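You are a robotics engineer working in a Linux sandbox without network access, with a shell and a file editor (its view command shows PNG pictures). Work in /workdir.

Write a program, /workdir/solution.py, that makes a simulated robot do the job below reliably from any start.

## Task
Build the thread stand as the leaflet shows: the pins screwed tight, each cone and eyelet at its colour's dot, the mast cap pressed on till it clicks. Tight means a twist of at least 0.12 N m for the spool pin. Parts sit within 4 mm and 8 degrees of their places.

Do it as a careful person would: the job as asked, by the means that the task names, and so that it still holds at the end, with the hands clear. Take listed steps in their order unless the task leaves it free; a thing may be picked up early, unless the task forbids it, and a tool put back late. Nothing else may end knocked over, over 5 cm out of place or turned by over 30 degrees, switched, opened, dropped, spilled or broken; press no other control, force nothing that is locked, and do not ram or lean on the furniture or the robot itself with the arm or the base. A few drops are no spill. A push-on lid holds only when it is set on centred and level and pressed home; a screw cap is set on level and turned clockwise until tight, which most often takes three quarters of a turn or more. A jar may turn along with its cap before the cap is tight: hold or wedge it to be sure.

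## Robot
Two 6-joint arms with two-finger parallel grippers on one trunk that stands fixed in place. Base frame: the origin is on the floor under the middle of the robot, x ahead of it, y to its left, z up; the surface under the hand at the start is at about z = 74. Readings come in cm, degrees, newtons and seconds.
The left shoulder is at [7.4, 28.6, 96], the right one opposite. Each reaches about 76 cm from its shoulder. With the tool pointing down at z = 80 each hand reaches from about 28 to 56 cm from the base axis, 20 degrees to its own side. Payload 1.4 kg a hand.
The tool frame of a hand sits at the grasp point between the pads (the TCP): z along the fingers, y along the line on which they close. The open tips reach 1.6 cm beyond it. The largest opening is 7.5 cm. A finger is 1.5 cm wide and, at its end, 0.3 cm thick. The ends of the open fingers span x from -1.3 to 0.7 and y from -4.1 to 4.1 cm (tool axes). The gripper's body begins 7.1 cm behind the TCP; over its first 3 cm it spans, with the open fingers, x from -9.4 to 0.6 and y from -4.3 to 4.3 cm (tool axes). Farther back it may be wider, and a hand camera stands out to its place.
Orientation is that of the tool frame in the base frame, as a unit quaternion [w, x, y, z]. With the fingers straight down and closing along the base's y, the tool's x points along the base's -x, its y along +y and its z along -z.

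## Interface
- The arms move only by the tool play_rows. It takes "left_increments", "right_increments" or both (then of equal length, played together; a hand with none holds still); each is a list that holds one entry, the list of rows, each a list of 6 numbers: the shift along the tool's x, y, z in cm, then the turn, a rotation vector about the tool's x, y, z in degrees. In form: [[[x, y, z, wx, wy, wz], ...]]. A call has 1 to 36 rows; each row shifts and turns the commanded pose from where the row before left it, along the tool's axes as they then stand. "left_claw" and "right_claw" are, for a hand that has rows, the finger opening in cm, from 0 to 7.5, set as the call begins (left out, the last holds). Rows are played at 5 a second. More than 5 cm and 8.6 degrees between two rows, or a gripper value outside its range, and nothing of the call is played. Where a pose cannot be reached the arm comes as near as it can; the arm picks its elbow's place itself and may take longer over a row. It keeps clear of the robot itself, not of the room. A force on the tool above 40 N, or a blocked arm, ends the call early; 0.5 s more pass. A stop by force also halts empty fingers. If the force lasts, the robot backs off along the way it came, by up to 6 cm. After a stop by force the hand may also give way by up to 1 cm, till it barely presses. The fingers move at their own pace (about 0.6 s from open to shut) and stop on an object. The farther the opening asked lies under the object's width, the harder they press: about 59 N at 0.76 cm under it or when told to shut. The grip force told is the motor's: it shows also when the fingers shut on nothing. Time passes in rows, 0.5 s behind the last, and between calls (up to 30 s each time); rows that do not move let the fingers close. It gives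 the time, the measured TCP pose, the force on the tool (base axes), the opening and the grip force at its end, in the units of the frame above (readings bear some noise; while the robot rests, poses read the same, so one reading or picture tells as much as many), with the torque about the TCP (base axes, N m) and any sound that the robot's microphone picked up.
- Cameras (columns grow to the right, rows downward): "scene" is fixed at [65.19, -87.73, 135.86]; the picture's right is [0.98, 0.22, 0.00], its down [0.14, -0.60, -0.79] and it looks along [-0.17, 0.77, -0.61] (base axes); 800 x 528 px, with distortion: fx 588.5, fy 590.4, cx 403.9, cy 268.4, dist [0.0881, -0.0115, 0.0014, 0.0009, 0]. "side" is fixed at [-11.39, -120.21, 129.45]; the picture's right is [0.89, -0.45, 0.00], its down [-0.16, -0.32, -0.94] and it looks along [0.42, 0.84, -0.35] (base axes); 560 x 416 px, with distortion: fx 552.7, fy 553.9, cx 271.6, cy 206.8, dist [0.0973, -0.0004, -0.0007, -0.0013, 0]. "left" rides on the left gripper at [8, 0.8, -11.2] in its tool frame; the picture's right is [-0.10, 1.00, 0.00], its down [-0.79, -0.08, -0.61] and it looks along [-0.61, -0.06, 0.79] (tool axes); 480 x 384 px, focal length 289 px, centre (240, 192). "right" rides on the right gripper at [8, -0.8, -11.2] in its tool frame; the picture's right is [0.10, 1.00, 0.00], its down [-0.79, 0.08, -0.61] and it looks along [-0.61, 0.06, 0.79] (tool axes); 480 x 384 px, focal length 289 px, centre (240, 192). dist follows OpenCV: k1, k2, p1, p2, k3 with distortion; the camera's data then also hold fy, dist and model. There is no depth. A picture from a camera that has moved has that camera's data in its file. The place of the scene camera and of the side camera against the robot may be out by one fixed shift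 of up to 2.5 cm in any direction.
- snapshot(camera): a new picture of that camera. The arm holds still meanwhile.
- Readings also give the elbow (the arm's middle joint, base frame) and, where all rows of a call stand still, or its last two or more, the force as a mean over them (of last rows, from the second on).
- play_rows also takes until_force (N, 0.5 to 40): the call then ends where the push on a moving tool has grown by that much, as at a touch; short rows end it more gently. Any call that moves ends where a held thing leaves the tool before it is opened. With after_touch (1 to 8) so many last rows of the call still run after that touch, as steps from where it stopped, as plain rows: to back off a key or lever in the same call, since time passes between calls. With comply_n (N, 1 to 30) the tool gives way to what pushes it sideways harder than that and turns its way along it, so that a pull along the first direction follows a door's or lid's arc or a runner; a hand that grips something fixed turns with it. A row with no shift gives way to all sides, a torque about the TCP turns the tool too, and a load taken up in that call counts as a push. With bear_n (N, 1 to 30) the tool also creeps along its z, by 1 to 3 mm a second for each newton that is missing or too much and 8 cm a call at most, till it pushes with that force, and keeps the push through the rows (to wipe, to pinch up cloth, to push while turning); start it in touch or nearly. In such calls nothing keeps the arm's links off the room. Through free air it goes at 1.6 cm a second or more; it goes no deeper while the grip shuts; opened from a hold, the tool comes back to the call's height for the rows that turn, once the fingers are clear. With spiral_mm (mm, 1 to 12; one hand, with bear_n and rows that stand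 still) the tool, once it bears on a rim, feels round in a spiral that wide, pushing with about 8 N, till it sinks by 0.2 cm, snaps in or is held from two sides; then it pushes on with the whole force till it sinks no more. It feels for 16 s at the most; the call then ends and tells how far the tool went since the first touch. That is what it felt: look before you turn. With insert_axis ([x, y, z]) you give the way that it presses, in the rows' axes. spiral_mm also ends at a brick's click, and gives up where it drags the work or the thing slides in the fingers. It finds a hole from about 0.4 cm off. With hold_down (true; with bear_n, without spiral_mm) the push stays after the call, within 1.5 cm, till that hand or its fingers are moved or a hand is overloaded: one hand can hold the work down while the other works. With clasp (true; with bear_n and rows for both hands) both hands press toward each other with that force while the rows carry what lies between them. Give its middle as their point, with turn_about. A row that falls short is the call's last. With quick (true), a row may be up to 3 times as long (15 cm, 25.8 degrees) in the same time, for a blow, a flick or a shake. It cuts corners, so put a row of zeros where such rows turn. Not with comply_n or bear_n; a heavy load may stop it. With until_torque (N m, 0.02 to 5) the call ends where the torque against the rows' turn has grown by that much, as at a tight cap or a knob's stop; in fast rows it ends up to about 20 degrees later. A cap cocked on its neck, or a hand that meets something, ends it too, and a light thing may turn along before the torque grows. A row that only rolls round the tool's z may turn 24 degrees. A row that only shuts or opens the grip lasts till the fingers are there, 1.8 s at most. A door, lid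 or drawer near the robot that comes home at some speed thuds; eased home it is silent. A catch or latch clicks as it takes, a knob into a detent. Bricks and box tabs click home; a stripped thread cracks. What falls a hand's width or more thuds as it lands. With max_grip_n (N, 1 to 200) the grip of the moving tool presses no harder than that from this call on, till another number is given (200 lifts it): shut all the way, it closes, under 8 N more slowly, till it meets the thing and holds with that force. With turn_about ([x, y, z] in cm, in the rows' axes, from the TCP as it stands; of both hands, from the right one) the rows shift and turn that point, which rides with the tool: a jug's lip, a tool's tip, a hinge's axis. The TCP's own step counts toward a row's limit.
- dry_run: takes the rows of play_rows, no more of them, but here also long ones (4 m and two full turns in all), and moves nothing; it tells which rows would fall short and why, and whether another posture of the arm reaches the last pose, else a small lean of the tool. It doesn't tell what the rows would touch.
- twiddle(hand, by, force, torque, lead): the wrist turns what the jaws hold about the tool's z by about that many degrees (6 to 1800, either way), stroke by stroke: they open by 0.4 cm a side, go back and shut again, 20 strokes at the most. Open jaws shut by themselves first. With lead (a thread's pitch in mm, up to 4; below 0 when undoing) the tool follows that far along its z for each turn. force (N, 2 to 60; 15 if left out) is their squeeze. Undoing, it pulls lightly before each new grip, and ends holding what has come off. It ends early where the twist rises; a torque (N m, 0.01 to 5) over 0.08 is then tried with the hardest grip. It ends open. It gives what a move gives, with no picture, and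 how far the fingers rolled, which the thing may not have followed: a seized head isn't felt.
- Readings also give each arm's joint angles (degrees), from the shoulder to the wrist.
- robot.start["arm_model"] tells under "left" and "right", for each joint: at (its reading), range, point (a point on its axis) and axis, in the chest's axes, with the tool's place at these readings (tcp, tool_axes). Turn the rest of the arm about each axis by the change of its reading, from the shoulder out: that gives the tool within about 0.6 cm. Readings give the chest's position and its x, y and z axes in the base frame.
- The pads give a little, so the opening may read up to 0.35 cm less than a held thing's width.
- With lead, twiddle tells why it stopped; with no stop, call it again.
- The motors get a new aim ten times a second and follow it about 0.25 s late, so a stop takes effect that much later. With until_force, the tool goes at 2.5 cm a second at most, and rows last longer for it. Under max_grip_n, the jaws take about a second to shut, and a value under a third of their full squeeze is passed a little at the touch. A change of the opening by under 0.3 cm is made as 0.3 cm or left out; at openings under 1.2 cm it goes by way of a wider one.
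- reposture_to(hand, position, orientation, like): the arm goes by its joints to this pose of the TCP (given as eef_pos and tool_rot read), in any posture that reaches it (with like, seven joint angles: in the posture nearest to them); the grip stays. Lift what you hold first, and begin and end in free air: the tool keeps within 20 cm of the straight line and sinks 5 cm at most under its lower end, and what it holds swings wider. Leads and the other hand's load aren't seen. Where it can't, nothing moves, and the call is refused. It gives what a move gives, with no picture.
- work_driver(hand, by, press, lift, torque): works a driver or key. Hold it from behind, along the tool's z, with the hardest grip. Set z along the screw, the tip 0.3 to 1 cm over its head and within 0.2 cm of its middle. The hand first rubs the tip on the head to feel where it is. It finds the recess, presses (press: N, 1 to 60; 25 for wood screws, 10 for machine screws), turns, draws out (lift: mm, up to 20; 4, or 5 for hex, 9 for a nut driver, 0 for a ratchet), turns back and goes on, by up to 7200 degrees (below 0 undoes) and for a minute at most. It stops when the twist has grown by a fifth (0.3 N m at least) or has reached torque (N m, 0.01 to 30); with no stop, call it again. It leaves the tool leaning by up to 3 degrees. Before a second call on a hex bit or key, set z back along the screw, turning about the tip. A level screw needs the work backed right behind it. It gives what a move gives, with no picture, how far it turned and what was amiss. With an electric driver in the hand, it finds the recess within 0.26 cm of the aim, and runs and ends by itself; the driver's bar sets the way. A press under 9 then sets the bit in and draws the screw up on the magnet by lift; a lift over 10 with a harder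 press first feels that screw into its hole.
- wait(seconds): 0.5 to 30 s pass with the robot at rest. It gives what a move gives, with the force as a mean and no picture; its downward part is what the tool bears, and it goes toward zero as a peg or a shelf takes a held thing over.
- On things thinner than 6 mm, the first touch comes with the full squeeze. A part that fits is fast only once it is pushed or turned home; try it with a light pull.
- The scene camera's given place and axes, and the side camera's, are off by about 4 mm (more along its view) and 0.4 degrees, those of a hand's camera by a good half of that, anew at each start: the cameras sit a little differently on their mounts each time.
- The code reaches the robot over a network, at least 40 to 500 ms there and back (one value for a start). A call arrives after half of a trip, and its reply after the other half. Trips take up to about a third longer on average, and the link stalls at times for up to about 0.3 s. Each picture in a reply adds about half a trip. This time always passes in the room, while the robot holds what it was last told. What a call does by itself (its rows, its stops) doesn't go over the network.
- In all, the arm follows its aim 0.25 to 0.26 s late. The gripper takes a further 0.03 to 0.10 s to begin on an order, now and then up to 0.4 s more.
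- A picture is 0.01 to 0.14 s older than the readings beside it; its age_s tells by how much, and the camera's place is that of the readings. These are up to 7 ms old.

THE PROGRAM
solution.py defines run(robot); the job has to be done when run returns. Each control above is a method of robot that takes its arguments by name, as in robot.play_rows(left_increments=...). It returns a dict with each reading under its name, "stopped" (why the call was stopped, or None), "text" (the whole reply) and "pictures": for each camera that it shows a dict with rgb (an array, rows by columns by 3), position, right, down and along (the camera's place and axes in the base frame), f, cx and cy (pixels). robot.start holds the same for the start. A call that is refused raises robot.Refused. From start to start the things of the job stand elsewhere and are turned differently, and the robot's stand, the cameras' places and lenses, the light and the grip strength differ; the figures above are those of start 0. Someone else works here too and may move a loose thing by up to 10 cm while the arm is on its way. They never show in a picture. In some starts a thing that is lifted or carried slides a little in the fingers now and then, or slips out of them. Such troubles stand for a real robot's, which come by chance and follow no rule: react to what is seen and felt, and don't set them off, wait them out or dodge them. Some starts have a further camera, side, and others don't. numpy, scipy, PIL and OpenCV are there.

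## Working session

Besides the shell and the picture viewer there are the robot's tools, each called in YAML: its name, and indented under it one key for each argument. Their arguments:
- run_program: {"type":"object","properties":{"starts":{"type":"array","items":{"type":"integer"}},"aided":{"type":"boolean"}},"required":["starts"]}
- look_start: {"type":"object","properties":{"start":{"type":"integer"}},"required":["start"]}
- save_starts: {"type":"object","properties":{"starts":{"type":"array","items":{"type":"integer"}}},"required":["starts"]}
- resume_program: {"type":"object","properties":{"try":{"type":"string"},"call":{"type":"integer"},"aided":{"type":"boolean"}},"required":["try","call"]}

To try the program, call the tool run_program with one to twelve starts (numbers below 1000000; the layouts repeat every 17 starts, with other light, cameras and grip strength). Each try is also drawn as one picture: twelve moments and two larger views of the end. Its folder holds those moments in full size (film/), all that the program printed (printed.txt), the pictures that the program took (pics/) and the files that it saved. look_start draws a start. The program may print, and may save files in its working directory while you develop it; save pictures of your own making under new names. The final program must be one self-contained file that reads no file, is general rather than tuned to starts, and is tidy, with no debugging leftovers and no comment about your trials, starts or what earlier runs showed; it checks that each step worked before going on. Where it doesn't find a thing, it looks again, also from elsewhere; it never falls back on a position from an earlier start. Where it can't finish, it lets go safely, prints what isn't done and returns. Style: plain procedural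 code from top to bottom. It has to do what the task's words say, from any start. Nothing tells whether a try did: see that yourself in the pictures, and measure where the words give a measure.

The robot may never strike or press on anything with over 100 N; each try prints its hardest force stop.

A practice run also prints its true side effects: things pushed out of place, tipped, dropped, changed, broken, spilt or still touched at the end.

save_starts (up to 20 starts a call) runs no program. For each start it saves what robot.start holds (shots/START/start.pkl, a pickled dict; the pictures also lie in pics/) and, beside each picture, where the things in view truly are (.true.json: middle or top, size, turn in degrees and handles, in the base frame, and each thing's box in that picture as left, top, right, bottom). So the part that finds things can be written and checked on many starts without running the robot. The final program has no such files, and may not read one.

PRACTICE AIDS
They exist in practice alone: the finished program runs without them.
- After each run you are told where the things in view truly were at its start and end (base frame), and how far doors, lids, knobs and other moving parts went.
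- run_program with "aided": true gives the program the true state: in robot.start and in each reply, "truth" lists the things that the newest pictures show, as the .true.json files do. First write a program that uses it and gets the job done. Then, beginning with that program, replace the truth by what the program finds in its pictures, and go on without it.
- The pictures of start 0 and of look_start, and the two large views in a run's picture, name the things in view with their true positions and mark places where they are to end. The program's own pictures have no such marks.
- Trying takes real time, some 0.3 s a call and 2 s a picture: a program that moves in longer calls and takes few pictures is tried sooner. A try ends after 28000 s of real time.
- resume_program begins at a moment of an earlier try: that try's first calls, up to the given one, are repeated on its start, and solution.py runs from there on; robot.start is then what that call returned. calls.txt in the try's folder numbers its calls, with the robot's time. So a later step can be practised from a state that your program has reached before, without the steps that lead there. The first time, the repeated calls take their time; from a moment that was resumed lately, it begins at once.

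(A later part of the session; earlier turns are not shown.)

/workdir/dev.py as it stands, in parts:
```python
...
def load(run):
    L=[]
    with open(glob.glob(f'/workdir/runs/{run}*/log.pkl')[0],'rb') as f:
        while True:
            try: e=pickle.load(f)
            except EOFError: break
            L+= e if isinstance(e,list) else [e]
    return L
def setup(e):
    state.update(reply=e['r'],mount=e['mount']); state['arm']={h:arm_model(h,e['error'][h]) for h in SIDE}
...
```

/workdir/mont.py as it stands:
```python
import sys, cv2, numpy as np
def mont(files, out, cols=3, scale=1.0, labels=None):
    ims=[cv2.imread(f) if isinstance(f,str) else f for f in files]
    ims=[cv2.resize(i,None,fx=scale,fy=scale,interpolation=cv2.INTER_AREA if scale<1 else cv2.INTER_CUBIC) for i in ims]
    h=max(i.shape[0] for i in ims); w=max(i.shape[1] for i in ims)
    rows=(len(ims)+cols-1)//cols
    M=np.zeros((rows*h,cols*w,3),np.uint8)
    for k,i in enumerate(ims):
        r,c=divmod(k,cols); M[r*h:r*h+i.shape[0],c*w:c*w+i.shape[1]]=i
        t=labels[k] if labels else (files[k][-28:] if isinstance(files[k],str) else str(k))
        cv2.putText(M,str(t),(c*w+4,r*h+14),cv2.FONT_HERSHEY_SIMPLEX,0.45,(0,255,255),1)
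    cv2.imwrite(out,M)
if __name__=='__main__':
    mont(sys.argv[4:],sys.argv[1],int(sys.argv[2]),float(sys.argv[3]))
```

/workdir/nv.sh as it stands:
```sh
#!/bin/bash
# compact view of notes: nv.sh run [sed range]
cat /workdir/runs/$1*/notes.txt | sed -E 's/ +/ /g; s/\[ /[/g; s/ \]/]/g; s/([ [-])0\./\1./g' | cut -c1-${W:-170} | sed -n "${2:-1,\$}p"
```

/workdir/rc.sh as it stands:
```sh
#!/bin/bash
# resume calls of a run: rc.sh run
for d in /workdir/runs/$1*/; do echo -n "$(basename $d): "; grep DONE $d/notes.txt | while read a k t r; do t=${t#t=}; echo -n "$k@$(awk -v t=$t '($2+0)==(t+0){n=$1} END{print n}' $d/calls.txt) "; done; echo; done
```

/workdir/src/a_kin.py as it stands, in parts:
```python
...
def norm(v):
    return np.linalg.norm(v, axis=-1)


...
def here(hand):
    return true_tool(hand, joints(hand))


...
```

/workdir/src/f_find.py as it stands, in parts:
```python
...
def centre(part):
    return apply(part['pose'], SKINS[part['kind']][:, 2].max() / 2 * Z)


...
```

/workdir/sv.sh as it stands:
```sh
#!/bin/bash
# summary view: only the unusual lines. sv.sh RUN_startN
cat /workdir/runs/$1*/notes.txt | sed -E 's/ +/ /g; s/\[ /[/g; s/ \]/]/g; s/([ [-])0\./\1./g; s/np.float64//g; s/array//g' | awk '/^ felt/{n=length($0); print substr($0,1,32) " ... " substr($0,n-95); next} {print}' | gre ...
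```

```bash
cd /workdir && sed -n 291,547p src/h_do.py
```

```text
            swept = cKDTree(np.concatenate([apply(P, SKINS['base'])[:, :2] for P in stages]))
            postures = [joints_for(hand, P @ g['pose']) for P in stages]
            in_way = [p for p, points in things if len(points) and (
                swept.query(points[:, :2])[0].min() < 2.2
                or min(gaps(hand, q, g['body'], points)[:-1].min() for q in postures) < 1)]
            cost = (costs[k] + awkwardness(hand, stages[2] @ g['pose']) + abs(aside) / 20 + 1.5 * overreach(stages[2])
                    + sum(2 if p['kind'] in MOVABLE else np.inf for p in in_way))
            if cost < best[0]:
                best = cost, hand, g, way, in_way
    return best


def draw_base():
    """Draws the base toward an arm, eased off the table by its socket, till all of it is within reach."""
    base = state['base']
    for _ in range(16):
        cost, *pull = best_pull() if overreach(base['pose']) > 0 else [np.inf]
        if cost == np.inf:
            return
        hand, g, way, in_way = pull
        note('pull', cost, hand, g['across'], way, [p['kind'] for p in in_way], overreach(base['pose']))
        if in_way:
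            length = (overreach(base['pose']) + 9) / norm(way)
            put_aside(in_way, np.concatenate([points_of([base]) + share * way for share in np.linspace(0, length, 4)]), 1)
        elif reach_down(dict(part=base, hand=hand, grasp=g, turn=np.eye(4))):
            T = here(hand)
            squeeze(hand, SQUEEZE['base'])
            if holding(base) and straight(hand, shifted(T, 2.4 * Z), step=.6):
                note(' lifted', (here(hand) - T)[:3, 3], F(hand))
                straight(hand, shifted(T, way + 2.4 * Z), step=.5)
            note(' pulled', (here(hand) - T)[:3, 3], F(hand))
            if holding(base):
                straight(hand, shifted(T, (here(hand) - T)[:3, 3] * [1, 1, 0]), step=.5)
                base['pose'] = shifted(base['pose'], (here(hand) - T)[:3, 3] * [1, 1, 0])
            let_go(base, 5)
            find_stand()
            report(base)


# ---------------------------------------------------------------- screwing

def best_stroke(seat):
    """The worth, the hand, the grasp and the headings, clockwise, with which a nut is best turned at its seat."""
    headings, points, best = np.arange(175, -180, -5), obstacles(), (-np.inf,)
    for hand in SIDE:
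        for g in NUT_GRASPS:
            poses = pose(seat[:3, 3] + .3 * Z, rot(Z, headings)) @ g['pose']
            cost = np.maximum(awkwardness(hand, poses), awkwardness(hand, shifted(poses, Z)))
            fine = [c < 7 and gaps(hand, joints_for(hand, T), g['body'], points).min() > .5 for T, c in zip(poses, cost)]
            for run in np.split(np.arange(len(headings)), np.flatnonzero(np.diff(fine)) + 1):
                worth = min(5 * (len(run) - 1), 190) - 20 * g['cost'] - 5 * np.mean(cost[run])
                if fine[run[0]] and len(run) > 12 and worth > best[0]:
                    easy = run[(cost + awkwardness(hand, shifted(poses, 3 * Z)))[run[:-min(len(run) - 3, 18)]].argmin()]
                    best = worth, hand, g, headings[run[0]], headings[easy], headings[run[-1]]
    return best


def arc(hand, axis, G, start, end, step=7.5):
    """The path of a tool that holds a thing by G and turns it about an upright axis."""
    return list(joints_for(hand, pose(axis, rot(Z, np.linspace(start, end, int(abs(end - start) / step) + 2)[1:])) @ G))


def start_thread(part, T, last):
    """Sets the nut on its stud and turns it. Tells whether a light pull then fails to lift it."""
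    hand, P, G = part['hand'], T @ part['held'], inv(part['held'])
    start = heading(P[:, 0])
    end = max(last, start - 110)
    straight(hand, shifted(T, .1 * Z), step=.5)
    note(' on', (here(hand) - T)[:3, 3], F(hand))
    play(hand, arc(hand, P[:3, 3] + .2 * Z, G, start, end))
    low = here(hand)
    note(' turn', (here(hand) @ inv(G) - P)[:3, 3], F(hand))
    straight(hand, shifted(told(hand), 1.7 * Z), step=.4)
    note(' pull', (here(hand) @ inv(G) - P)[:3, 3], F(hand))
    if (here(hand) - low)[2, 3] < .75:
        straight(hand, shifted(told(hand), -1.35 * Z), step=.4)
        return True
    play(hand, arc(hand, P[:3, 3] + 2.2 * Z, G, end, start))
    return False


def tighten(part, T, first, easy, last):
    """Turns a started nut, stroke by stroke, till the twist rises and the fingers slip. Tells whether it did."""
    hand, g = part['hand'], part['grasp']
    axis, G = (T @ part['held'])[:3, 3] + .55 * Z, g['pose']
    stops = np.linspace(first, last, int(np.ceil((first - last) / 60)) + 1)
    felt, turned, tight = [], 0, False

    def swing_back(to):
        grip(hand, g['opening'])
        state['told'][hand] = read_pose(hand)
        play(hand, arc(hand, axis, G, first - (first + 20 - heading((here(hand) @ inv(G))[:, 0])) % 360 + 20, to, 16), quick=True)

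    def turn(start, end):
        through = play(hand, arc(hand, axis, G, start, end)) and holding(part)
        felt.append(state['reply'][hand + '_wrist_torque'][2])
        return through

    while not tight and turned < 3300:
        swing_back(first)
        settle(hand, pose(axis, rot(Z, first)) @ G, .1)
        squeeze(hand, SQUEEZE['pin'])
        for start, end in zip(stops, stops[1:]):
            turned += start - end
            axis[2] -= (start - end) / 3600 * (turned < 2000)
            if not turn(start, end + 12 * (turned > 1650)):
                break
            if turned > 1650:
                if not turn(end + 12, end):
                    break
                rises = np.sort(felt)[::-1] - np.median(felt)
                tight = rises[3] > .13 or rises[1] > .13 and rises[0] > .2
                if tight:
                    break
            across = here(hand)[:3, 1] * [1, 1, 0]
            axis += .3 * across * (across @ ((here(hand) @ inv(G))[:3, 3] - axis))
    note(' felt', turned, axis - (T @ part['held'])[:3, 3], (100 * np.array(felt)).round().astype(int).tolist(), F(hand))
    swing_back(easy)
    return tight


# ---------------------------------------------------------------- fitting parts

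# For each kind: the height over its seat at which it meets its partner, from which it is lined up,
# and at which to feel whether it goes on.
ENTRIES = dict(pin=(.9, 3, ()), holder=(6.6, 7.8, (5.6, 4.5, 3.4, 2.3, 1.1, -.2)),
               cone=(6.3, 7.5, (5.2, 3.1, 1.5, -.2)), tube=(2.8, 4, (1.9, -.2)),
               extension=(2.4, 3.6, (1.5, -.3)), guide=(2.2, 3.3, (1.4, .6, -.3)), cap=(.8, 2, (-.1,)))
SLIDES_FROM = dict(holder=5.6, cone=3.1)        # from here on these find their seats by their own weight
# Aims round the place that the picture shows: along the camera's view, in which it tells least, and across.
TRIES = ((0, 0), (0, 0), (-.17, 0), (.17, 0), (0, .14), (0, -.14), (-.34, 0), (.34, 0),
         (-.17, .16), (.17, -.16), (-.17, -.16), (.17, .16), (-.5, 0), (.5, 0))


def seen_shift(view, part, target, point):
    """How far from where it is thought to be a picture shows a point of the target that a held part fits on."""
    B = state['base']['pose']
    in_front = posed(SHAPES[part['kind']], inv(B) @ true_tool(view['hand'], view['q']) @ part['held'], False)
    seen, match = see_stand(view, B, 1, in_front)
    seen = seen if match > .35 else B
    closer, fine = locate([view], stand(target) + in_front, seen, [.15, .15, .1, 0, 0, 0], reaches=(5, 4, 2.5, 1.5))
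    note(' target', apply(seen @ inv(B), point) - point, match, apply(closer @ inv(B), point) - point, fine)
    return apply((closer if fine > .4 else seen) @ inv(B), point) - point


def line_up(part, target, P):
    """The tool's pose that puts a held part at P, as seen from just above. None if the part has slid too far."""
    hand, (entry, rise, _) = part['hand'], ENTRIES[part['kind']]
    for _ in range(3):
        view = look_in_hand(part)
        T = shifted(P, seen_shift(view, part, target, P[:3, 3] + entry * Z)) @ inv(part['held'])
        if not fits_at(part, T):
            return None
        off = untwist(inv(here(hand)) @ shifted(T, rise * Z))
        if norm(off[:3]) < .7 and norm(off[3:]) < 4:
            break
        straight(hand, shifted(T, rise * Z), step=1)
    return T


def slide_down(hand, T, levels):
    """Lowers the tool level by level over T; tells the last level that it reached before anything held it up."""
    reached = np.inf
    for z in levels:
        straight(hand, shifted(T, z * Z), step=.4)
        if height_over(hand, T) > max(z, 0) + .65:
            note('  BLOCKED', z, (here(hand) - T)[:3, 3], height_over(hand, T), F(hand)[:14])
            break
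        reached = z
    return reached


def press_home(hand, T):
    """Pushes straight down at T, harder and harder. Tells whether a click was heard."""
    for _ in range(30):
        lower = joints_for(hand, shifted(T, (height_over(hand, T) - .4) * Z))
        through = play(hand, [inverse(hand, state['told'][hand]) + .8 * (lower - loaded_joints(hand))])
        note('  press', (true_tool(hand, loaded_joints(hand)) - T)[:3, 3], F(hand)[:14])
        if any(sound in str(state['reply'].get('heard')) for sound in ('snap', 'click')):
            return True
        if not through or state['reply'][hand + '_wrist_force'][2] > 34:
            break
    return False


def engage(part, target, P, stroke):
    """Tries a held part on its target till it goes on. Gives the tool's pose at the seat, or None."""
    hand, kind = part['hand'], part['kind']
    entry, rise, levels = ENTRIES[kind]
    for along, across in TRIES:
        T = line_up(part, target, P) if holding(part) else None
        if T is None:
            break
        T = shifted(T, along * np.cross(T[:3, 1], Z) + across * T[:3, 1])
        straight(hand, shifted(T, (entry + .45) * Z), step=.5)
        settle(hand, shifted(T, (entry + .45) * Z), .08)
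        if kind == 'pin':
            home = start_thread(part, T, stroke[-1])
        else:
            home = slide_down(hand, T, levels) <= SLIDES_FROM.get(kind, 0) and (kind != 'cap' or press_home(hand, T))
        if home and holding(part):
            return T
        straight(hand, shifted(T, rise * Z), step=.7)


def sits(part):
    """Looks whether a part sits in its place, and whether the base has stayed where it was."""
    p, B = centre(part), state['base']['pose']
    tilt = np.clip(norm(p[:2] - shoulder(part['hand'])[:2]) - 27, 15, 40)
    for aside in (0, 30, -30):
        view = watch(part['hand'], (p + B[:3, 3]) / 2 if p[2] < 90 else p - 4 * Z, 32, tilt, aside)
        seen, match = see_stand(view, B, 1)
        P, fine = locate([view], stand(part), seen, [.15, .15, .4, 0, 0, 0])
        note(' sits', untwist(inv(B) @ seen)[[0, 1, 2, 5]], match, (P - seen)[:3, 3], fine)
        if match < .45 or norm((seen - B)[:2, 3]) > .6:
            find_stand()
        elif match > .7 and abs(heading((inv(B) @ seen)[:, 0])) > .6:
            move_stand(seen)
        B = state['base']['pose']
        if fine > .35:
            return True
    return False


def put_on(parts, target, place):
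    """Fits one of the parts on the target, at a place on the base, and checks that it is there."""
    kind = parts[0]['kind']
    for _ in range(6):
        seat, rise, hold, stroke = state['base']['pose'] @ pose(place), ENTRIES[kind][1], None, None
        if kind == 'pin':
            _, *found = best_stroke(seat)
            if not found:
                raise RuntimeError('a stud is out of reach')
            hold, stroke = found[:2], found[2:]
            note('stroke', hold[0], hold[1]['cost'] * 15, *stroke)
        move = fetch(parts, seat, rise, hold)
        part, hand = move['part'], move['hand']
        P = pose(seat[:3, 3], rot(Z, stroke[1])) if stroke else move['place']
        travel(hand, shifted(P, rise * Z) @ inv(part['held']), part)
        T = engage(part, target, P, stroke)
        if T is None:
            if not dropped(part):
                put_aside([part])
            find_stand()
            continue
        if stroke:
            part['slack'] = not tighten(part, T, *stroke)
        else:
            straight(hand, shifted(T, max(height_over(hand, T) - .1, 0) * Z), step=.7)
        let_go(part, rise_over(kind, P, T))
        fix(part, pose(place))
        if sits(part):
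            report(part)
            return
        del part['seat']
        seek(part)
    raise RuntimeError(f'the {kind} would not go on')
```

```bash
cd /workdir && ./nv.sh 034_start41 | tail -60 | cut -c1-160; cat runs/034_start41*/printed.txt | tail -5
```

```text
 down [.12 -.04 .07] F=[-1 1 3] M=[.05, .06, .0] w=6.25 g=0
 !! 1673.10 {'stopped': 'stopped in row 4 (right hand): the held thing left the tool; the commanded pose is now the measured one', 'stopped in row 4 (right hand
DROPPED cone [41.56 -44.56 78.49] F=[-3 3 1] M=[-.03, .02, -.11] w=3.1 g=1
spot cone [([41.9, -44.5, 79.5], 1.0, .65), ([44.9, -43.8, 76.4], -.1, .22), ([44.1, -46.8, 76.4], -.1, .19)]
move 1.18 True [42. -45. 79.] [47. -4. 77.] 45
 [87 reach_down t=1691]
take cone right [-.44 .18 .07 -. .] .82 .58
 down [.1 -.16 -.05] F=[1 0 4] M=[.02, .11, -.04] w=6.17 g=0
 [88 look_in_hand t=1706]
 held [.18 .02 .03 1.56 2.45 -1.52] .87
 target [.01 .03 .04] .78 [.01 .03 .04] .00
 sits [-.12 -.2 .07 -.27] .68 [.04 -.01 .06] .78
DONE cone t=1727.5 real=2106 (array([-.19, .01, .]), 12.0, 0)
move 1.23 True [54. -36. 80.] [47. -12. 77.] 45
 [90 reach_down t=1734]
take cone right [.04 .15 .02 -. .] .87 .60
 down [.05 .08 .12] F=[0 1 2] M=[.01, .09, .03] w=6.25 g=0
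 [91 look_in_hand t=1749]
 held [.19 .01 .12 .99 -.06 -1.03] .84
 target [-.11 .07 .06] .82 [-.11 .07 .06] .00
 sits [-.11 -.26 .02 -.36] .71 [.02 .07 .01] .80
DONE cone t=1772.1 real=2160 (array([-.33, .09, .]), 40.0, 0)
move 5.14 True [30. -38. 81.] [52. -8. 76.] 25
 [93 reach_down t=1779]
take tube right [-.31 -.08 .01 . .36] .72 .60
 down [.07 -.08 -.17] F=[0 1 4] M=[-.04, .07, -.03] w=3.2 g=0
 [94 look_in_hand t=1794]
 held [-.06 -.01 -.07 .84 -.71 .62] .87
 target [-.16 .25 -.] .66 [-.22 .24 -.01] .76
 sits [-.05 -.19 .06 -.5] .71 [.01 -.03 .] .79
DONE tube t=1813.8 real=2222 (array([-.4 , -.03, -.05]), 86.0, 0)
move 2.82 True [33. -44. 81.] [52. -8. 86.] 45
 [96 reach_down t=1820]
take extension right [.17 -.23 -.02 -. -.08] .91 .64
 down [.11 .03 .1] F=[-1 0 3] M=[.02, .09, -.03] w=3.2 g=0
 [97 look_in_hand t=1838]
 held [-.05 .02 -.03 -.19 .7 -.18] .98
 target [-.19 .35 -.01] .77 [-.31 .31 -.03] .48
 BLOCKED 1.50 [.14 .21 2.24] 2.41 F=[7 0 10] M
 [98 look_in_hand t=1848]
 held [-.01 . .01 -.14 .44 -.26] .98
 target [-.15 .36 -.01] .75 [-.27 .32 -.04] .56
 sits [.08 .04 .02 -.65] .73 [.01 .01 -.01] .79
DONE extension t=1865.3 real=2305 (array([-.43, .1 , .]), 86.0, 0)
move 5.91 True [31. -12. 75.] [52. -8. 96.] 35
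 [100 reach_down t=1875]
take guide right [.14 -.09 .09 . -.3] .82 .66
 down [.04 .05 .17] F=[0 0 3] M=[-.02, -.01, -.04] w=4.64 g=0
 [101 look_in_hand t=1889]
 held [-.26 -.02 -.18 -.68 25.31 -.6] .70
 target [-.13 .22 -.04] .82 [-.12 .22 -.06] .85
 [102 look_in_hand t=1894]
 held [.1 -.01 .06 -.01 -.18 .01] .63
 target [-.01 .18 .03] .82 [-.02 .18 .03] .79
 !! 1907.60 {'heard': 'thud'}
 sits [-.11 .06 -.02 .11] .61 [. .04 -.06] .18
 sits [-.25 .04 -.06 .32] .54 [. .01 .05] .06
 sits [.01 .02 .02 .05] .52 [-.01 -.01 -.12] .15
spot guide [([62.0, -8.9, 74.7], 1.0, .46)]
spot guide [([61.9, -8.8, 74.7], 1.0, .36)]
Stopped: there is no room to work
Not done: 1 x guide, 1 x cap
```

```bash
cd /workdir && ./sv.sh 034_start42 | tail -30; ./rc.sh 034 | head; cat ov.py | head -60
```

```text
MAPPED 18 146.20
stroke right 40.00 90 50 -40
 pull [.2 -.06 1.72] F=[4 3 -2] M=[-.05, -.03, .04] w=2.05 g=33
 pull [-.44 .44 .67] F=[-11 -9 -12] M=[-.06, .0, .06] w=2.05 g=33
 felt 2166.67 [-.51 .12 -.] [6,  ... 9, 5, 8, 5, 9, 12, 6, 8, 7, 8, 10, 14, 21, 37, 40, 30] F=[-8 -6 2] M=[.14, -.07, .3] w=2.13 g=34
DONE pin t=464.2 real=811 (([-.05, -.08, .12]), -129.0, 0)
stroke right 10.00 130 10 -95
 pull [.09 -.09 .86] F=[-13 -4 -14] M=[.12, -.05, .09] w=2.05 g=34
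 felt 2137.50 [.19 -.22 .] [5, 4 ... 1, 6, 7, 11, 8, 5, 4, 0, 5, 3, 10, 5, 28, 11, 33, 25] F=[-7 -1 0] M=[.06, -.01, .25] w=2.09 g=33
DONE pin t=699.7 real=1062 (([-.07, -.11, .12]), 130.0, 0)
stroke right 10.00 125 5 -105
 pull [.09 .05 .82] F=[8 2 -15] M=[.11, .33, .13] w=2.13 g=33
 felt 2070.00 [.04 -.05 .01] [6, ... 7, 6, 8, 7, 6, 7, 4, 7, 5, -2, 10, 9, 8, 5, 24, 32] F=[-11 -2 0] M=[-.04, -.14, .32] w=2.09 g=32
DONE pin t=949.6 real=1321 (([-.09, -.03, .12]), 110.0, 0)
stroke right 10.00 115 0 -115
 !! 969.00 {'stopped': 'stopped in row 6 (left hand): the held thing left the tool; the commanded pose is now the measured one', 'stopped in row 6 (le
DROPPED pin [44.22 6.09 90.91] F=[0 -1 -1] M=[-.02, -.02, .0] w=0.0 g=0
spot pin [([45.4, 3.0, 77.9], 1.0, .44), ([53.9, -2.8, 74.8], -.1, .33), ([57.2, -2.8, 74.8], -.1, .32)]
spot pin [([54.4, -2.4, 74.8], -.1, .41), ([57.1, -2.9, 74.8], -.1, .38), ([51.3, -4.8, 74.8], -.1, .3)]
spot pin [([57.1, -3.0, 74.8], -.1, .44), ([51.5, -4.8, 74.8], -.1, .35), ([61.6, -7.3, 74.8], -.1, .34)]
aside holder 5.65 [62.28 6.13 76.19] [57.5 18. 74.]
aside cone 6.20 [60.28 -41.37 79.5] [39.5 18. 74.]
034_start36: pin@225 pin@374 pin@532 pin@682 holder@709 holder@738 holder@764 holder@845 cone@869 cone@891 cone@914 cone@935 tube@957 
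034_start38: pin@231 pin@362 pin@508 pin@652 holder@682 holder@708 holder@729 holder@753 cone@773 cone@797 cone@820 cone@842 
034_start39: base@106 pin@373 pin@507 
034_start40: base@122 pin@301 pin@498 pin@672 pin@825 holder@852 
034_start41: pin@196 pin@357 pin@493 pin@632 holder@665 holder@696 holder@721 holder@746 cone@767 cone@787 cone@821 cone@844 tube@864 extension@891 
034_start42: pin@269 pin@404 pin@540 
from dev import *
def ov(run,idx,s=2,cols=2,crop=None):
    L=load(run); ims=[]
    for i in idx:
        e=L[i]; v=view_of(e); T=true_tool(v['hand'],v['q'])
        ims.append(draw(v,[(SHAPES[p['kind']],inv(v['eye'])@(T@p['held'] if 'held' in p else p['pose'])) for p in e['parts'] if norm((T@p['held'] if 'held' in p else p['pose'])[:3,3]-T[:3,3])<25],s,crop or (60,0,420,250)))
    mont(ims,'v/a.png',cols,1,[f"{i} {L[i]['tag']}" for i in idx])
if __name__=='__main__': ov(sys.argv[1],eval(sys.argv[2]),*[eval(a) for a in sys.argv[3:]])
```

```bash
cd /workdir && python3 ov.py 034_start41 "[100,101,102,103]" 2 2 "(0,0,480,300)" && cat dev.py | head -60
```

```text
import sys,pickle,glob
for f in sorted(glob.glob('/workdir/src/[a-w]_*.py')): exec(compile(open(f).read(),f,'exec'))
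np.set_printoptions(precision=2,suppress=True,linewidth=160)
from mont import mont
from scipy.spatial import cKDTree
def load(run):
    L=[]
    with open(glob.glob(f'/workdir/runs/{run}*/log.pkl')[0],'rb') as f:
        while True:
            try: e=pickle.load(f)
            except EOFError: break
            L+= e if isinstance(e,list) else [e]
    return L
def setup(e):
    state.update(reply=e['r'],mount=e['mount']); state['arm']={h:arm_model(h,e['error'][h]) for h in SIDE}
def view_of(e,keep=False):
    if not keep: setup(e)
    return make_view(e['cam'],e['pic'],e['r'][e['cam']+'_width'])
def draw(view,items,s=3,crop=None,gamma=0.7,gap=4.):
    im=(255*(view['rgb'][:,:,::-1]/255.)**gamma).astype(np.uint8); im=cv2.resize(im,None,fx=s,fy=s,interpolation=cv2.INTER_CUBIC)
    for k,(shape,C) in enumerate(items):
        P,uv,n,K=marks(view,shape,C,gap=gap)
        for u in uv: cv2.circle(im,tuple(np.round((u+.5)*s*16-8).astype(int)),int(5+3*s),[(255,0,255),(0,255,0),(255,255,0)][k%3],-1,cv2.LINE_AA,4)
    if crop: im=im[int(crop[1]*s):int(crop[3]*s),int(crop[0]*s):int(crop[2]*s)]
    return im
def around(view,C,p=(0,0,0),w=60,h=None):
    u=pixel(view,apply(C,p)); h=h or w; u=np.clip(u,[w,h],[480-w,384-h]); return (u[0]-w,u[1]-h,u[0]+w,u[1]+h)
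def shapefit(fn,g0,views,reaches=(4,3,2,1.5),gs=0.3,ps=(1,1,1,3,3,3)):
    """views: list of (view,C). returns params and refined C's"""
    g0=np.array(g0,float); ng=len(g0); x=np.r_[g0,np.zeros(6*len(views))]
    F=(lambda g,p:fn(g,p)) if fn.__code__.co_argcount==2 else (lambda g,p:fn(g))
    for reach in reaches:
        E=[]
        for j,(pic,C) in enumerate(views):
            P,uv,n,K=marks(pic,F(x[:ng],pic),C@twist(x[ng+6*j:][:6]),gap=2.)
            d,st=find_edges(pic,uv,n,reach); ok=st>0.03; E.append(((uv+d[:,None]*n)[ok],n[ok],np.minimum(st[ok]/.12,1),K[ok]))
        def one(g,d,j):
            pic,C=views[j]; p=dict(pic); p['mask']=np.zeros_like(pic['mask'])
            P,uv,n,K=marks(p,F(g,p),C@twist(d),gap=.7); e,ne,w,Ke=E[j]
            i=cKDTree(np.c_[uv,K*100]).query(np.c_[e,Ke*100])[1]; m=n[i]*np.sign((n[i]*ne).sum(1))[:,None]
            return ((e-uv[i])*m).sum(1)
        for it in range(3):
            H=np.diag(1/np.r_[np.ones(ng)*gs,np.tile(ps,len(views))]**2); b=-H@(x-np.r_[g0,np.zeros(6*len(views))]); rs=[]
            for j in range(len(views)):
                idx=np.r_[np.arange(ng),ng+6*j+np.arange(6)]; y=x[idx]; r=one(y[:ng],y[ng:],j); J=[]
                for k in range(len(y)):
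                    h=.02 if k<ng+3 else .1; y2=y.copy(); y2[k]+=h; J.append(np.clip((one(y2[:ng],y2[ng:],j)-r)/h,-60,60))
                J=np.array(J).T; w=E[j][2]/(1+(r/(reach/4))**2)
                H[np.ix_(idx,idx)]+=J.T@(J*w[:,None]); b[idx]-=J.T@(w*r); rs.append(np.median(abs(r)))
            x=x+np.linalg.solve(H,b)
    print('g',x[:ng],'med res',np.array(rs))
    return x[:ng],[C@twist(x[ng+6*j:][:6]) for j,(p,C) in enumerate(views)]
def survey_of(run):
    L=load(run); st=pickle.load(open(glob.glob(f'/workdir/runs/{run}*/cal.pkl')[0],'rb')); state.update(st); state['reply']=L[-1]['r']
    if 'error' in st: state['arm']={h:arm_model(h,st['error'][h]) for h in SIDE}
    return [view_of(e,True) for e in L if e['tag'] in('survey','cal')],L
def truth_parts(truth):
    P=[]
    for t in truth:
        n=t['name'].split()[-1]; x,y,z=t['centre']
```

View /workdir/v/a.png

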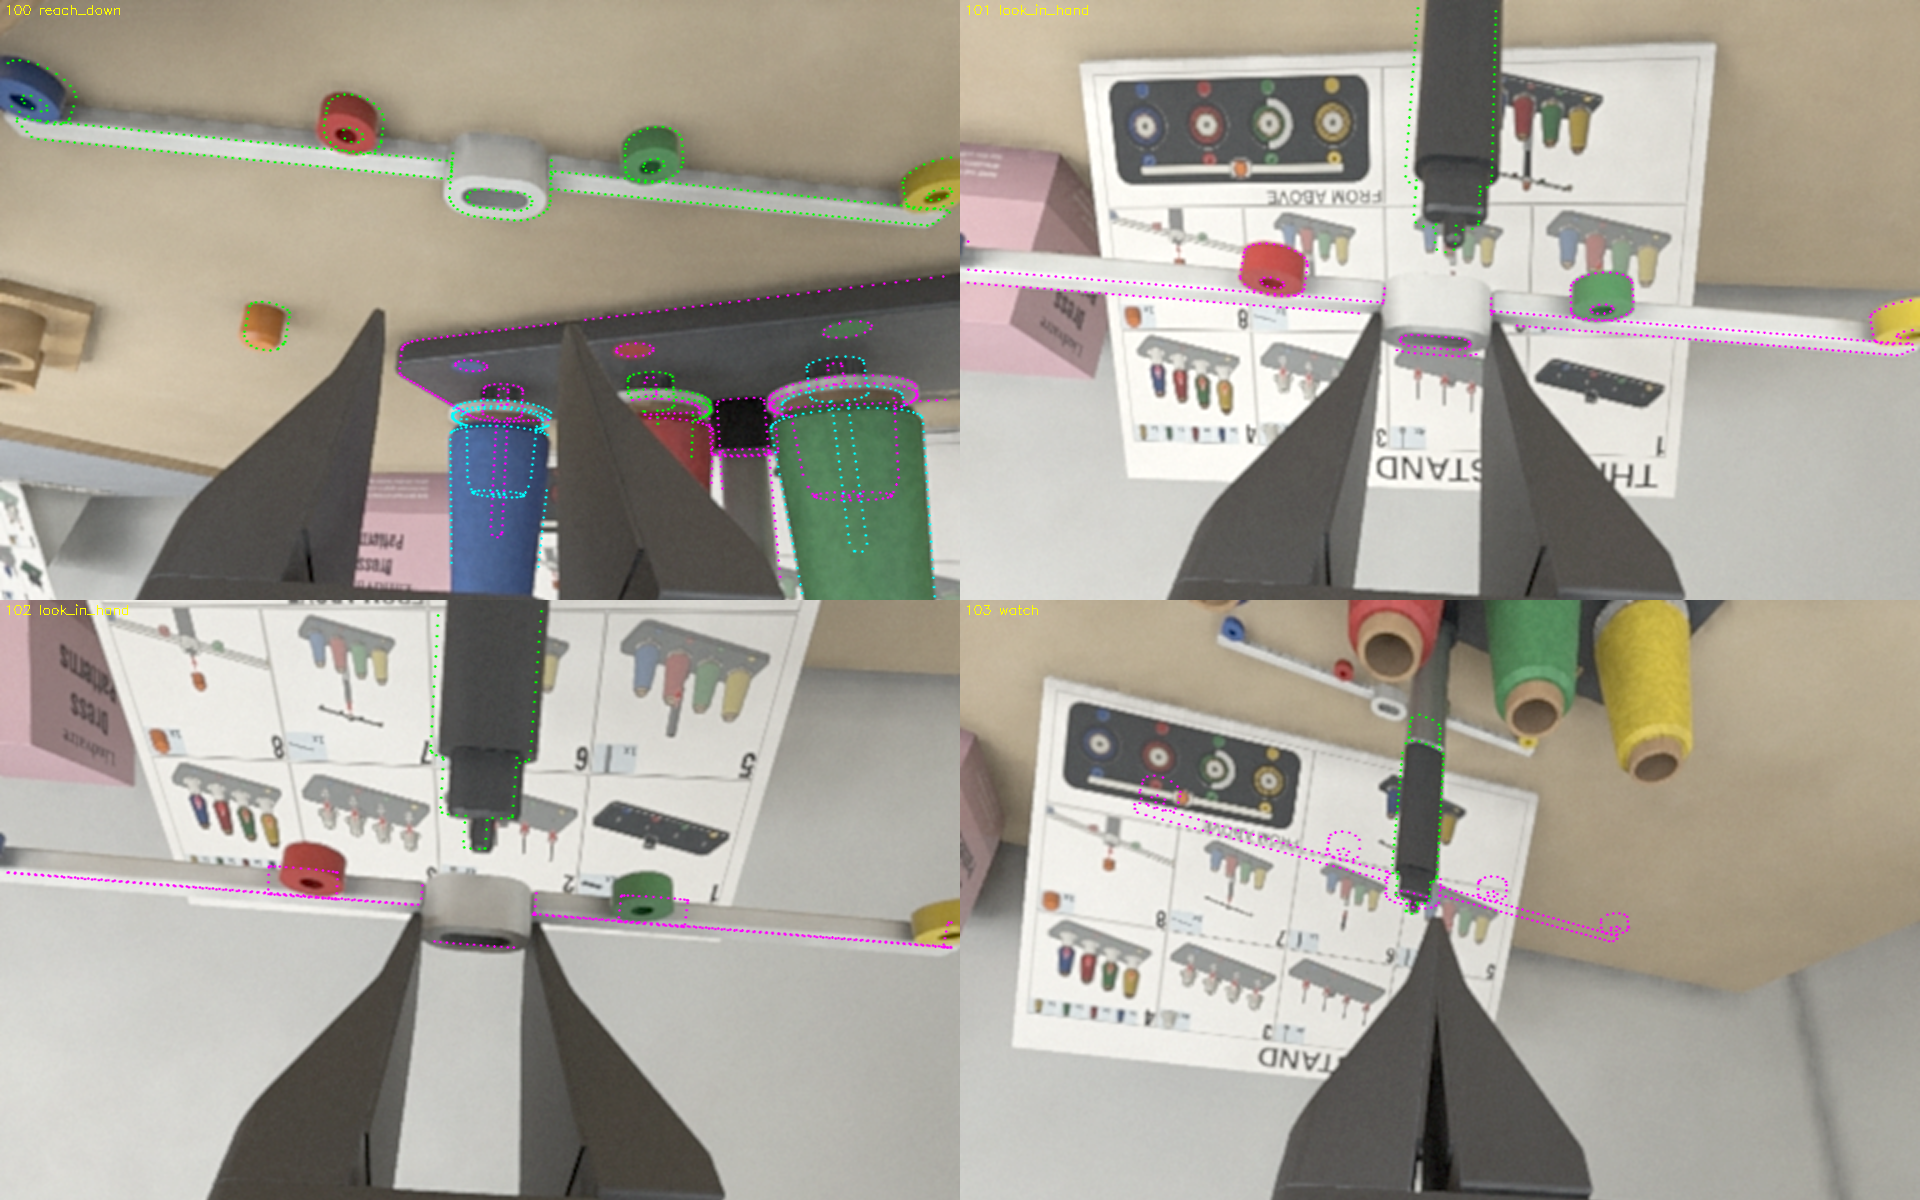

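```bash
cd /workdir; grep -H DROPPED runs/03[34]*/notes.txt | cut -c1-130 | head -20; cat > q23.py <<'E'
from dev import *
import os
for d in sorted(glob.glob('runs/03[34]_*')):
    L=load(os.path.basename(d)); last={}
    print(d,len(L))
    for i,e in enumerate(L):
        for t in e['truth'] or []:
            k=(t['name'],t.get('id'))
            if i==0 and t is e['truth'][0]: print(t)
    break
E
python3 q23.py | cut -c1-400; python3 -c "
from dev import *
L=load('034_start42'); print([t['name'] for t in L[20]['truth']]); print(len(L)); print([t for t in L[20]['truth'] if 'pin' in t['name']][:2])" | cut -c1-900
```

```text
runs/033_start37/notes.txt:DROPPED pin [34.73 15.51 75.4 ] F=[ 2 -2  9] M=[-0.05, -0.4, 0.04] w=0.0 g=9
runs/034_start36/notes.txt:DROPPED holder [40.82 28.59 90.88] F=[-3  4 -2] M=[-0.05, -0.05, -0.08] w=0.0 g=0
runs/034_start39/notes.txt:DROPPED pin [39.77  0.09 78.13] F=[0 1 0] M=[0.02, -0.01, 0.0] w=0.48 g=48
runs/034_start39/notes.txt:DROPPED pin [35.52 20.77 75.04] F=[-2  1  5] M=[0.15, -0.13, -0.01] w=0.0 g=27
runs/034_start39/notes.txt:DROPPED pin [33.14 24.23 75.21] F=[1 2 9] M=[0.09, -0.1, 0.01] w=0.0 g=4
runs/034_start39/notes.txt:DROPPED pin [45.93 27.08 79.49] F=[-1  1  0] M=[-0.01, -0.01, 0.0] w=0.0 g=45
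runs/034_start39/notes.txt:DROPPED pin [54.96 11.5  75.32] F=[0 2 8] M=[-0.01, -0.06, -0.04] w=0.0 g=1
runs/034_start41/notes.txt:DROPPED pin [48.44 26.8  78.39] F=[-2 -1  0] M=[0.02, 0.01, 0.03] w=0.49 g=52
runs/034_start41/notes.txt:DROPPED pin [24.12 12.16 88.15] F=[0 0 0] M=[0.02, -0.03, -0.02] w=0.0 g=0
runs/034_start41/notes.txt:DROPPED cone [ 41.56 -44.56  78.49] F=[-3  3  1] M=[-0.03, 0.02, -0.11] w=3.1 g=1
runs/034_start42/notes.txt:DROPPED pin [44.22  6.09 90.91] F=[ 0 -1 -1] M=[-0.02, -0.02, 0.0] w=0.0 g=0
runs/033_start35 105
{'name': 'thread stand base', 'centre': [58.3, -14.3, 76.2], 'size': [33.0, 12.4, 4.4], 'yaw': 103.0, 'tilt': 0, 'foot_top_z': [74.0, 78.4]}
['thread stand base', 'cone holder', 'thread cone', 'cone holder', 'thread cone', 'cone holder', 'thread cone', 'cone holder', 'thread cone', 'mast tube', 'mast extension', 'thread guide', 'spool pin', 'spool pin', 'spool pin', 'spool pin']
64
[{'name': 'spool pin', 'centre': [48.4, 4.2, 74.7], 'size': [2.1, 2.1, 8.0], 'yaw': -24.0, 'tilt': 97, 'foot_top_z': [73.2, 76.3]}, {'name': 'spool pin', 'centre': [46.5, 18.6, 74.7], 'size': [2.1, 2.1, 8.0], 'yaw': -88.0, 'tilt': 97, 'foot_top_z': [73.2, 76.3]}]
```

```bash
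cd /workdir && cat > q23.py <<'E'
from dev import *
import os
NAME=dict(pin='spool pin',holder='cone holder',cone='thread cone',tube='mast tube',extension='mast extension',guide='thread guide',cap='mast cap')
for d in sorted(glob.glob('runs/%s_*'%sys.argv[1])):
    L=load(os.path.basename(d)); print(d,len(L)); seen=set()
    for i,e in enumerate(L):
        for t in e['truth'] or []:
            kind=[k for k in NAME if NAME[k]==t['name']]
            if not kind or not e['parts']: continue
            P=[p for p in e['parts'] if p['kind']==kind[0]]
            if any('held' in p for p in P): 
                setup(e); P=[dict(p,pose=here(p['hand'])@p['held']) if 'held' in p else p for p in P]
            dd=min([norm((centre(p)-t['centre'])[:2]) for p in P],default=99)
            key=(kind[0],tuple(np.round(t['centre']).astype(int)))
            if dd>1.1 and key not in seen:
                seen.add(key); print('  ',i,e['tag'],round(e['r']['time']),kind[0],t['centre'],t['tilt'],round(dd,1))
E
python3 q23.py '03[34]' | head -70
```

```text
runs/033_start35 105
   65 look_in_hand 1683 holder [56.7, -9.5, 79.2] 0 1.6
   65 look_in_hand 1683 holder [61.3, -24.7, 79.2] 0 1.2
   65 look_in_hand 1683 holder [58.9, -17.0, 79.2] 0 1.4
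   65 look_in_hand 1683 holder [54.4, -1.5, 87.8] 9 2.1
   65 look_in_hand 1683 pin [56.6, -9.4, 79.6] 0 1.7
   65 look_in_hand 1683 pin [54.3, -1.8, 79.6] 0 2.1
   65 look_in_hand 1683 pin [61.3, -24.7, 79.6] 0 1.2
   65 look_in_hand 1683 pin [58.9, -17.1, 79.6] 0 1.4
   66 look_in_hand 1688 holder [55.3, 14.2, 81.4] 9 1.9
   67 watch 1704 holder [55.6, 14.4, 76.2] 0 2.1
runs/033_start37 153
   34 reach_down 138 pin [40.1, 21.3, 74.7] 97 1.7
   69 reach_down 435 pin [44.7, -13.7, 75.0] 93 7.0
   74 reach_down 489 pin [36.6, 19.0, 74.8] 97 4.5
runs/034_start36 114
   69 watch 1581 holder [33.2, 34.5, 76.1] 107 8.9
runs/034_start38 100
   58 reach_down 1364 holder [46.2, 35.5, 76.2] 0 7.6
runs/034_start39 100
   64 reach_down 406 pin [44.1, 26.2, 78.0] 0 6.1
   74 reach_down 807 pin [44.5, 19.0, 78.0] 0 1.1
   79 watch 1044 pin [43.7, 26.7, 78.0] 0 6.3
   79 watch 1044 pin [36.5, 26.2, 74.8] 97 3.9
   82 watch 1066 pin [49.7, 27.3, 74.9] 95 13.3
   82 watch 1066 pin [54.1, 29.8, 4.0] 0 18.0
   85 watch 1090 holder [53.8, 22.8, 76.2] 0 2.8
   85 watch 1090 pin [52.4, 27.6, 74.8] 97 2.6
runs/034_start40 113
runs/034_start41 110
   50 watch 816 pin [30.4, 12.4, 78.0] 0 3.9
   103 watch 1913 guide [61.1, -8.9, 74.7] 0 8.7
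runs/034_start42 64
   53 watch 974 pin [45.4, 3.1, 78.0] 0 2.8
```

```bash
cd /workdir && for d in runs/03[34]*; do awk -v d=$(basename $d) '/^take/{k=$2} /look_in_hand/{i=$1} /^ held/{s=$0; gsub(/[\[\]]/," ",s); n=split(s,a," "); t=sqrt(a[2]^2+a[3]^2+a[4]^2); r=sqrt(a[5]^2+a[6]^2+a[7]^2); N++; if(t>.4||r>5||a[8]<.5) print d,k,i,a[2],a[3],a[4],a[5],a[6],a[7],a[8]} END{print d,"n=",N}' $d/notes.txt; done | head -70; echo; for d in runs/03[234]* runs/027*; do awk -v d=$(basename $d) '/^take/{k=$2} /BLOCKED/{s=$0; gsub(/[\[\]]/," ",s); n=split(s,a," "); if(k=="holder"||k=="cone") print d,k,a[2],a[3],a[4],a[5],a[6],a[8],a[9],a[10]}' $d/notes.txt; done | head -40
```

```text
033_start35 holder [65 -0.69 0.06 -0.14 -0.86 16.12 1.44 0.35
033_start35 holder [66 -0.32 -0.06 -0.21 0.02 8.44 1.17 0.39
033_start35 n= 30
033_start37 pin [68 0.06 0.05 -0.02 0.11 -7.96 0.68 0.50
033_start37 pin [73 0.06 0.01 0.04 0.02 -8.23 0.19 0.21
033_start37 pin [102 -0.13 -0.01 -0.08 -0.05 -7.48 -0.21 0.85
033_start37 pin [104 -0.72 0. -0.17 0.07 1.04 -0.03 0.78
033_start37 n= 38
034_start36 holder [63 0.14 -0.02 0.08 0.06 1.05 0.07 0.24
034_start36 n= 37
034_start38 n= 32
034_start39 pin [73 -0.2 0. -0.09 0.04 -7.23 0.08 0.90
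034_start39 n= 6
034_start40 holder [70 -0.42 0.04 0.12 1.11 19.35 -0.97 0.94
034_start40 n= 20
034_start41 holder [64 -0.24 0.02 0.09 1.09 9.07 -0.73 0.85
034_start41 guide [101 -0.26 -0.02 -0.18 -0.68 25.31 -0.6 0.70
034_start41 n= 26
034_start42 pin [41 0. 0. 0. -0. -0. 0. 0.00
034_start42 n= 10

034_start36 holder 5.60 0.42 0.11 6.42 6.64 0 -1 8
034_start36 holder 4.50 0.12 -0.08 5.49 5.84 -7 -4 20
034_start38 holder 4.50 -0.18 0.05 5.15 5.35 0 -1 10
034_start40 holder 5.60 0.33 -0.3 6.3 6.56 2 -2 5
034_start40 holder 5.60 0.38 -0.24 6.5 6.74 4 -2 3
034_start40 holder 5.60 0.36 -0.22 6.43 6.68 -2 1 5
034_start40 holder 5.60 0.47 -0.26 6.38 6.55 -2 0 5
034_start40 holder 5.60 0.39 -0.3 6.42 6.62 -1 0 4
034_start40 holder 4.50 0.15 0.09 5.39 5.67 -14 10 15
034_start41 holder 5.60 0.18 -0.15 6.4 6.64 1 0 11
034_start41 holder 5.60 -0.07 -0.12 6.5 6.77 3 -1 12
034_start41 holder 5.60 0.08 -0.04 6.45 6.71 1 -1 13
```

```bash
cd /workdir && ./nv.sh 034_start40 | sed -n '/DONE holder/,$p' | head -48 | cut -c1-150; python3 -c "
from dev import *
L=load('034_start40')
for i in range(66,82):
    print(i,L[i]['tag'],[(t['centre'],t['tilt']) for t in L[i]['truth'] if t['name']=='cone holder' and t['centre'][2]>80])
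"; python3 ov.py 034_start40 "[69,70,75,76]" 3 2 "(130,20,350,200)"
```

```text
DONE holder t=1543.9 real=1880 (array([-.18, .08, .01]), -97.0, 0)
move 1.38 True [56. 38. 76.] [54. -4. 77.] 35
 [68 reach_down t=1550]
take holder left [-.17 -.17 .11 -. -.] .87 .57
 down [-.11 -.04 -.04] F=[0 1 0] M=[-.03, .04, -.01] w=5.3 g=0
 [69 look_in_hand t=1564]
 held [.24 . .01 .11 -3.88 -.1] .81
 target [. .13 .01] .78 [.02 .11 .02] .67
 BLOCKED 5.60 [.33 -.3 6.3] 6.56 F=[2 -2 5] M
 [70 look_in_hand t=1572]
 held [-.42 .04 .12 1.11 19.35 -.97] .94
 target [-.1 -.06 .] .79 [-.08 -.08 .01] .64
 [71 look_in_hand t=1575]
 held [-.01 .01 .03 .08 -.13 -.09] .86
 target [-.11 -.09 .05] .77 [-.11 -.09 .05] .75
 BLOCKED 5.60 [.38 -.24 6.5] 6.74 F=[4 -2 3] M
 [72 look_in_hand t=1583]
 held [-.05 -. .03 .06 1.79 -.] .78
 target [.02 .08 .08] .77 [.02 .08 .08] .64
 BLOCKED 5.60 [.36 -.22 6.43] 6.68 F=[-2 1 5] M
 [73 look_in_hand t=1589]
 held [-.03 . .02 .07 .89 -.09] .72
 target [-.1 .12 .08] .84 [-.11 .12 .07] .75
 BLOCKED 5.60 [.47 -.26 6.38] 6.55 F=[-2 0 5] M
 [74 look_in_hand t=1595]
 held [-.06 -. .02 .07 2.74 -.05] .83
 target [-.08 .08 .07] .82 [-.07 .08 .08] .71
 BLOCKED 5.60 [.39 -.3 6.42] 6.62 F=[-1 0 4] M
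 [75 look_in_hand t=1603]
 held [-.03 -.01 .03 .05 .98 .03] .79
 target [-.15 .02 .1] .84 [-.16 .01 .09] .77
 BLOCKED 4.50 [.15 .09 5.39] 5.67 F=[-14 10 15
 sits [.06 -.21 .03 .12] .67 [.01 .01 .14] .08
 sits [.04 -.12 -.01 .13] .65 [-. .01 .01] .11
 sits [.03 -.19 .1 .03] .62 [. -. .03] .06
spot holder [([65.0, -4.5, 76.1], -.3, .16), ([63.7, -.0, 76.1], -.3, .14), ([64.5, -.5, 76.2], -1.0, .13)]
spot holder [([56.0, -22.4, 76.1], -.3, .07), ([52.6, -22.5, 76.1], -.3, .06), ([71.6, -.5, 76.2], -1.0, .04)]
spot holder [([52.6, -22.4, 76.1], -.3, .09), ([56.0, -22.4, 76.1], -.3, .09), ([79.9, 9.0, 76.1], -.3, .01)]
66 look_in_hand [([54.2, 4.3, 86.9], 0)]
67 watch []
68 reach_down []
69 look_in_hand [([54.1, -3.8, 87.1], 4)]
70 look_in_hand [([54.7, -3.8, 87.0], 20)]
71 look_in_hand [([54.4, -4.0, 86.7], 1)]
72 look_in_hand [([54.3, -4.0, 87.0], 2)]
73 look_in_hand [([54.4, -3.9, 87.1], 1)]
74 look_in_hand [([54.5, -3.9, 86.8], 3)]
75 look_in_hand [([54.6, -3.8, 86.9], 1)]
76 watch [([54.6, -4.1, 84.9], 21)]
77 watch [([54.6, -4.1, 84.9], 21)]
78 watch [([54.6, -4.1, 84.9], 21)]
79 watch [([54.6, -4.1, 84.9], 21)]
80 watch [([54.6, -4.1, 84.9], 21)]
81 watch [([54.6, -4.1, 84.9], 21)]
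```

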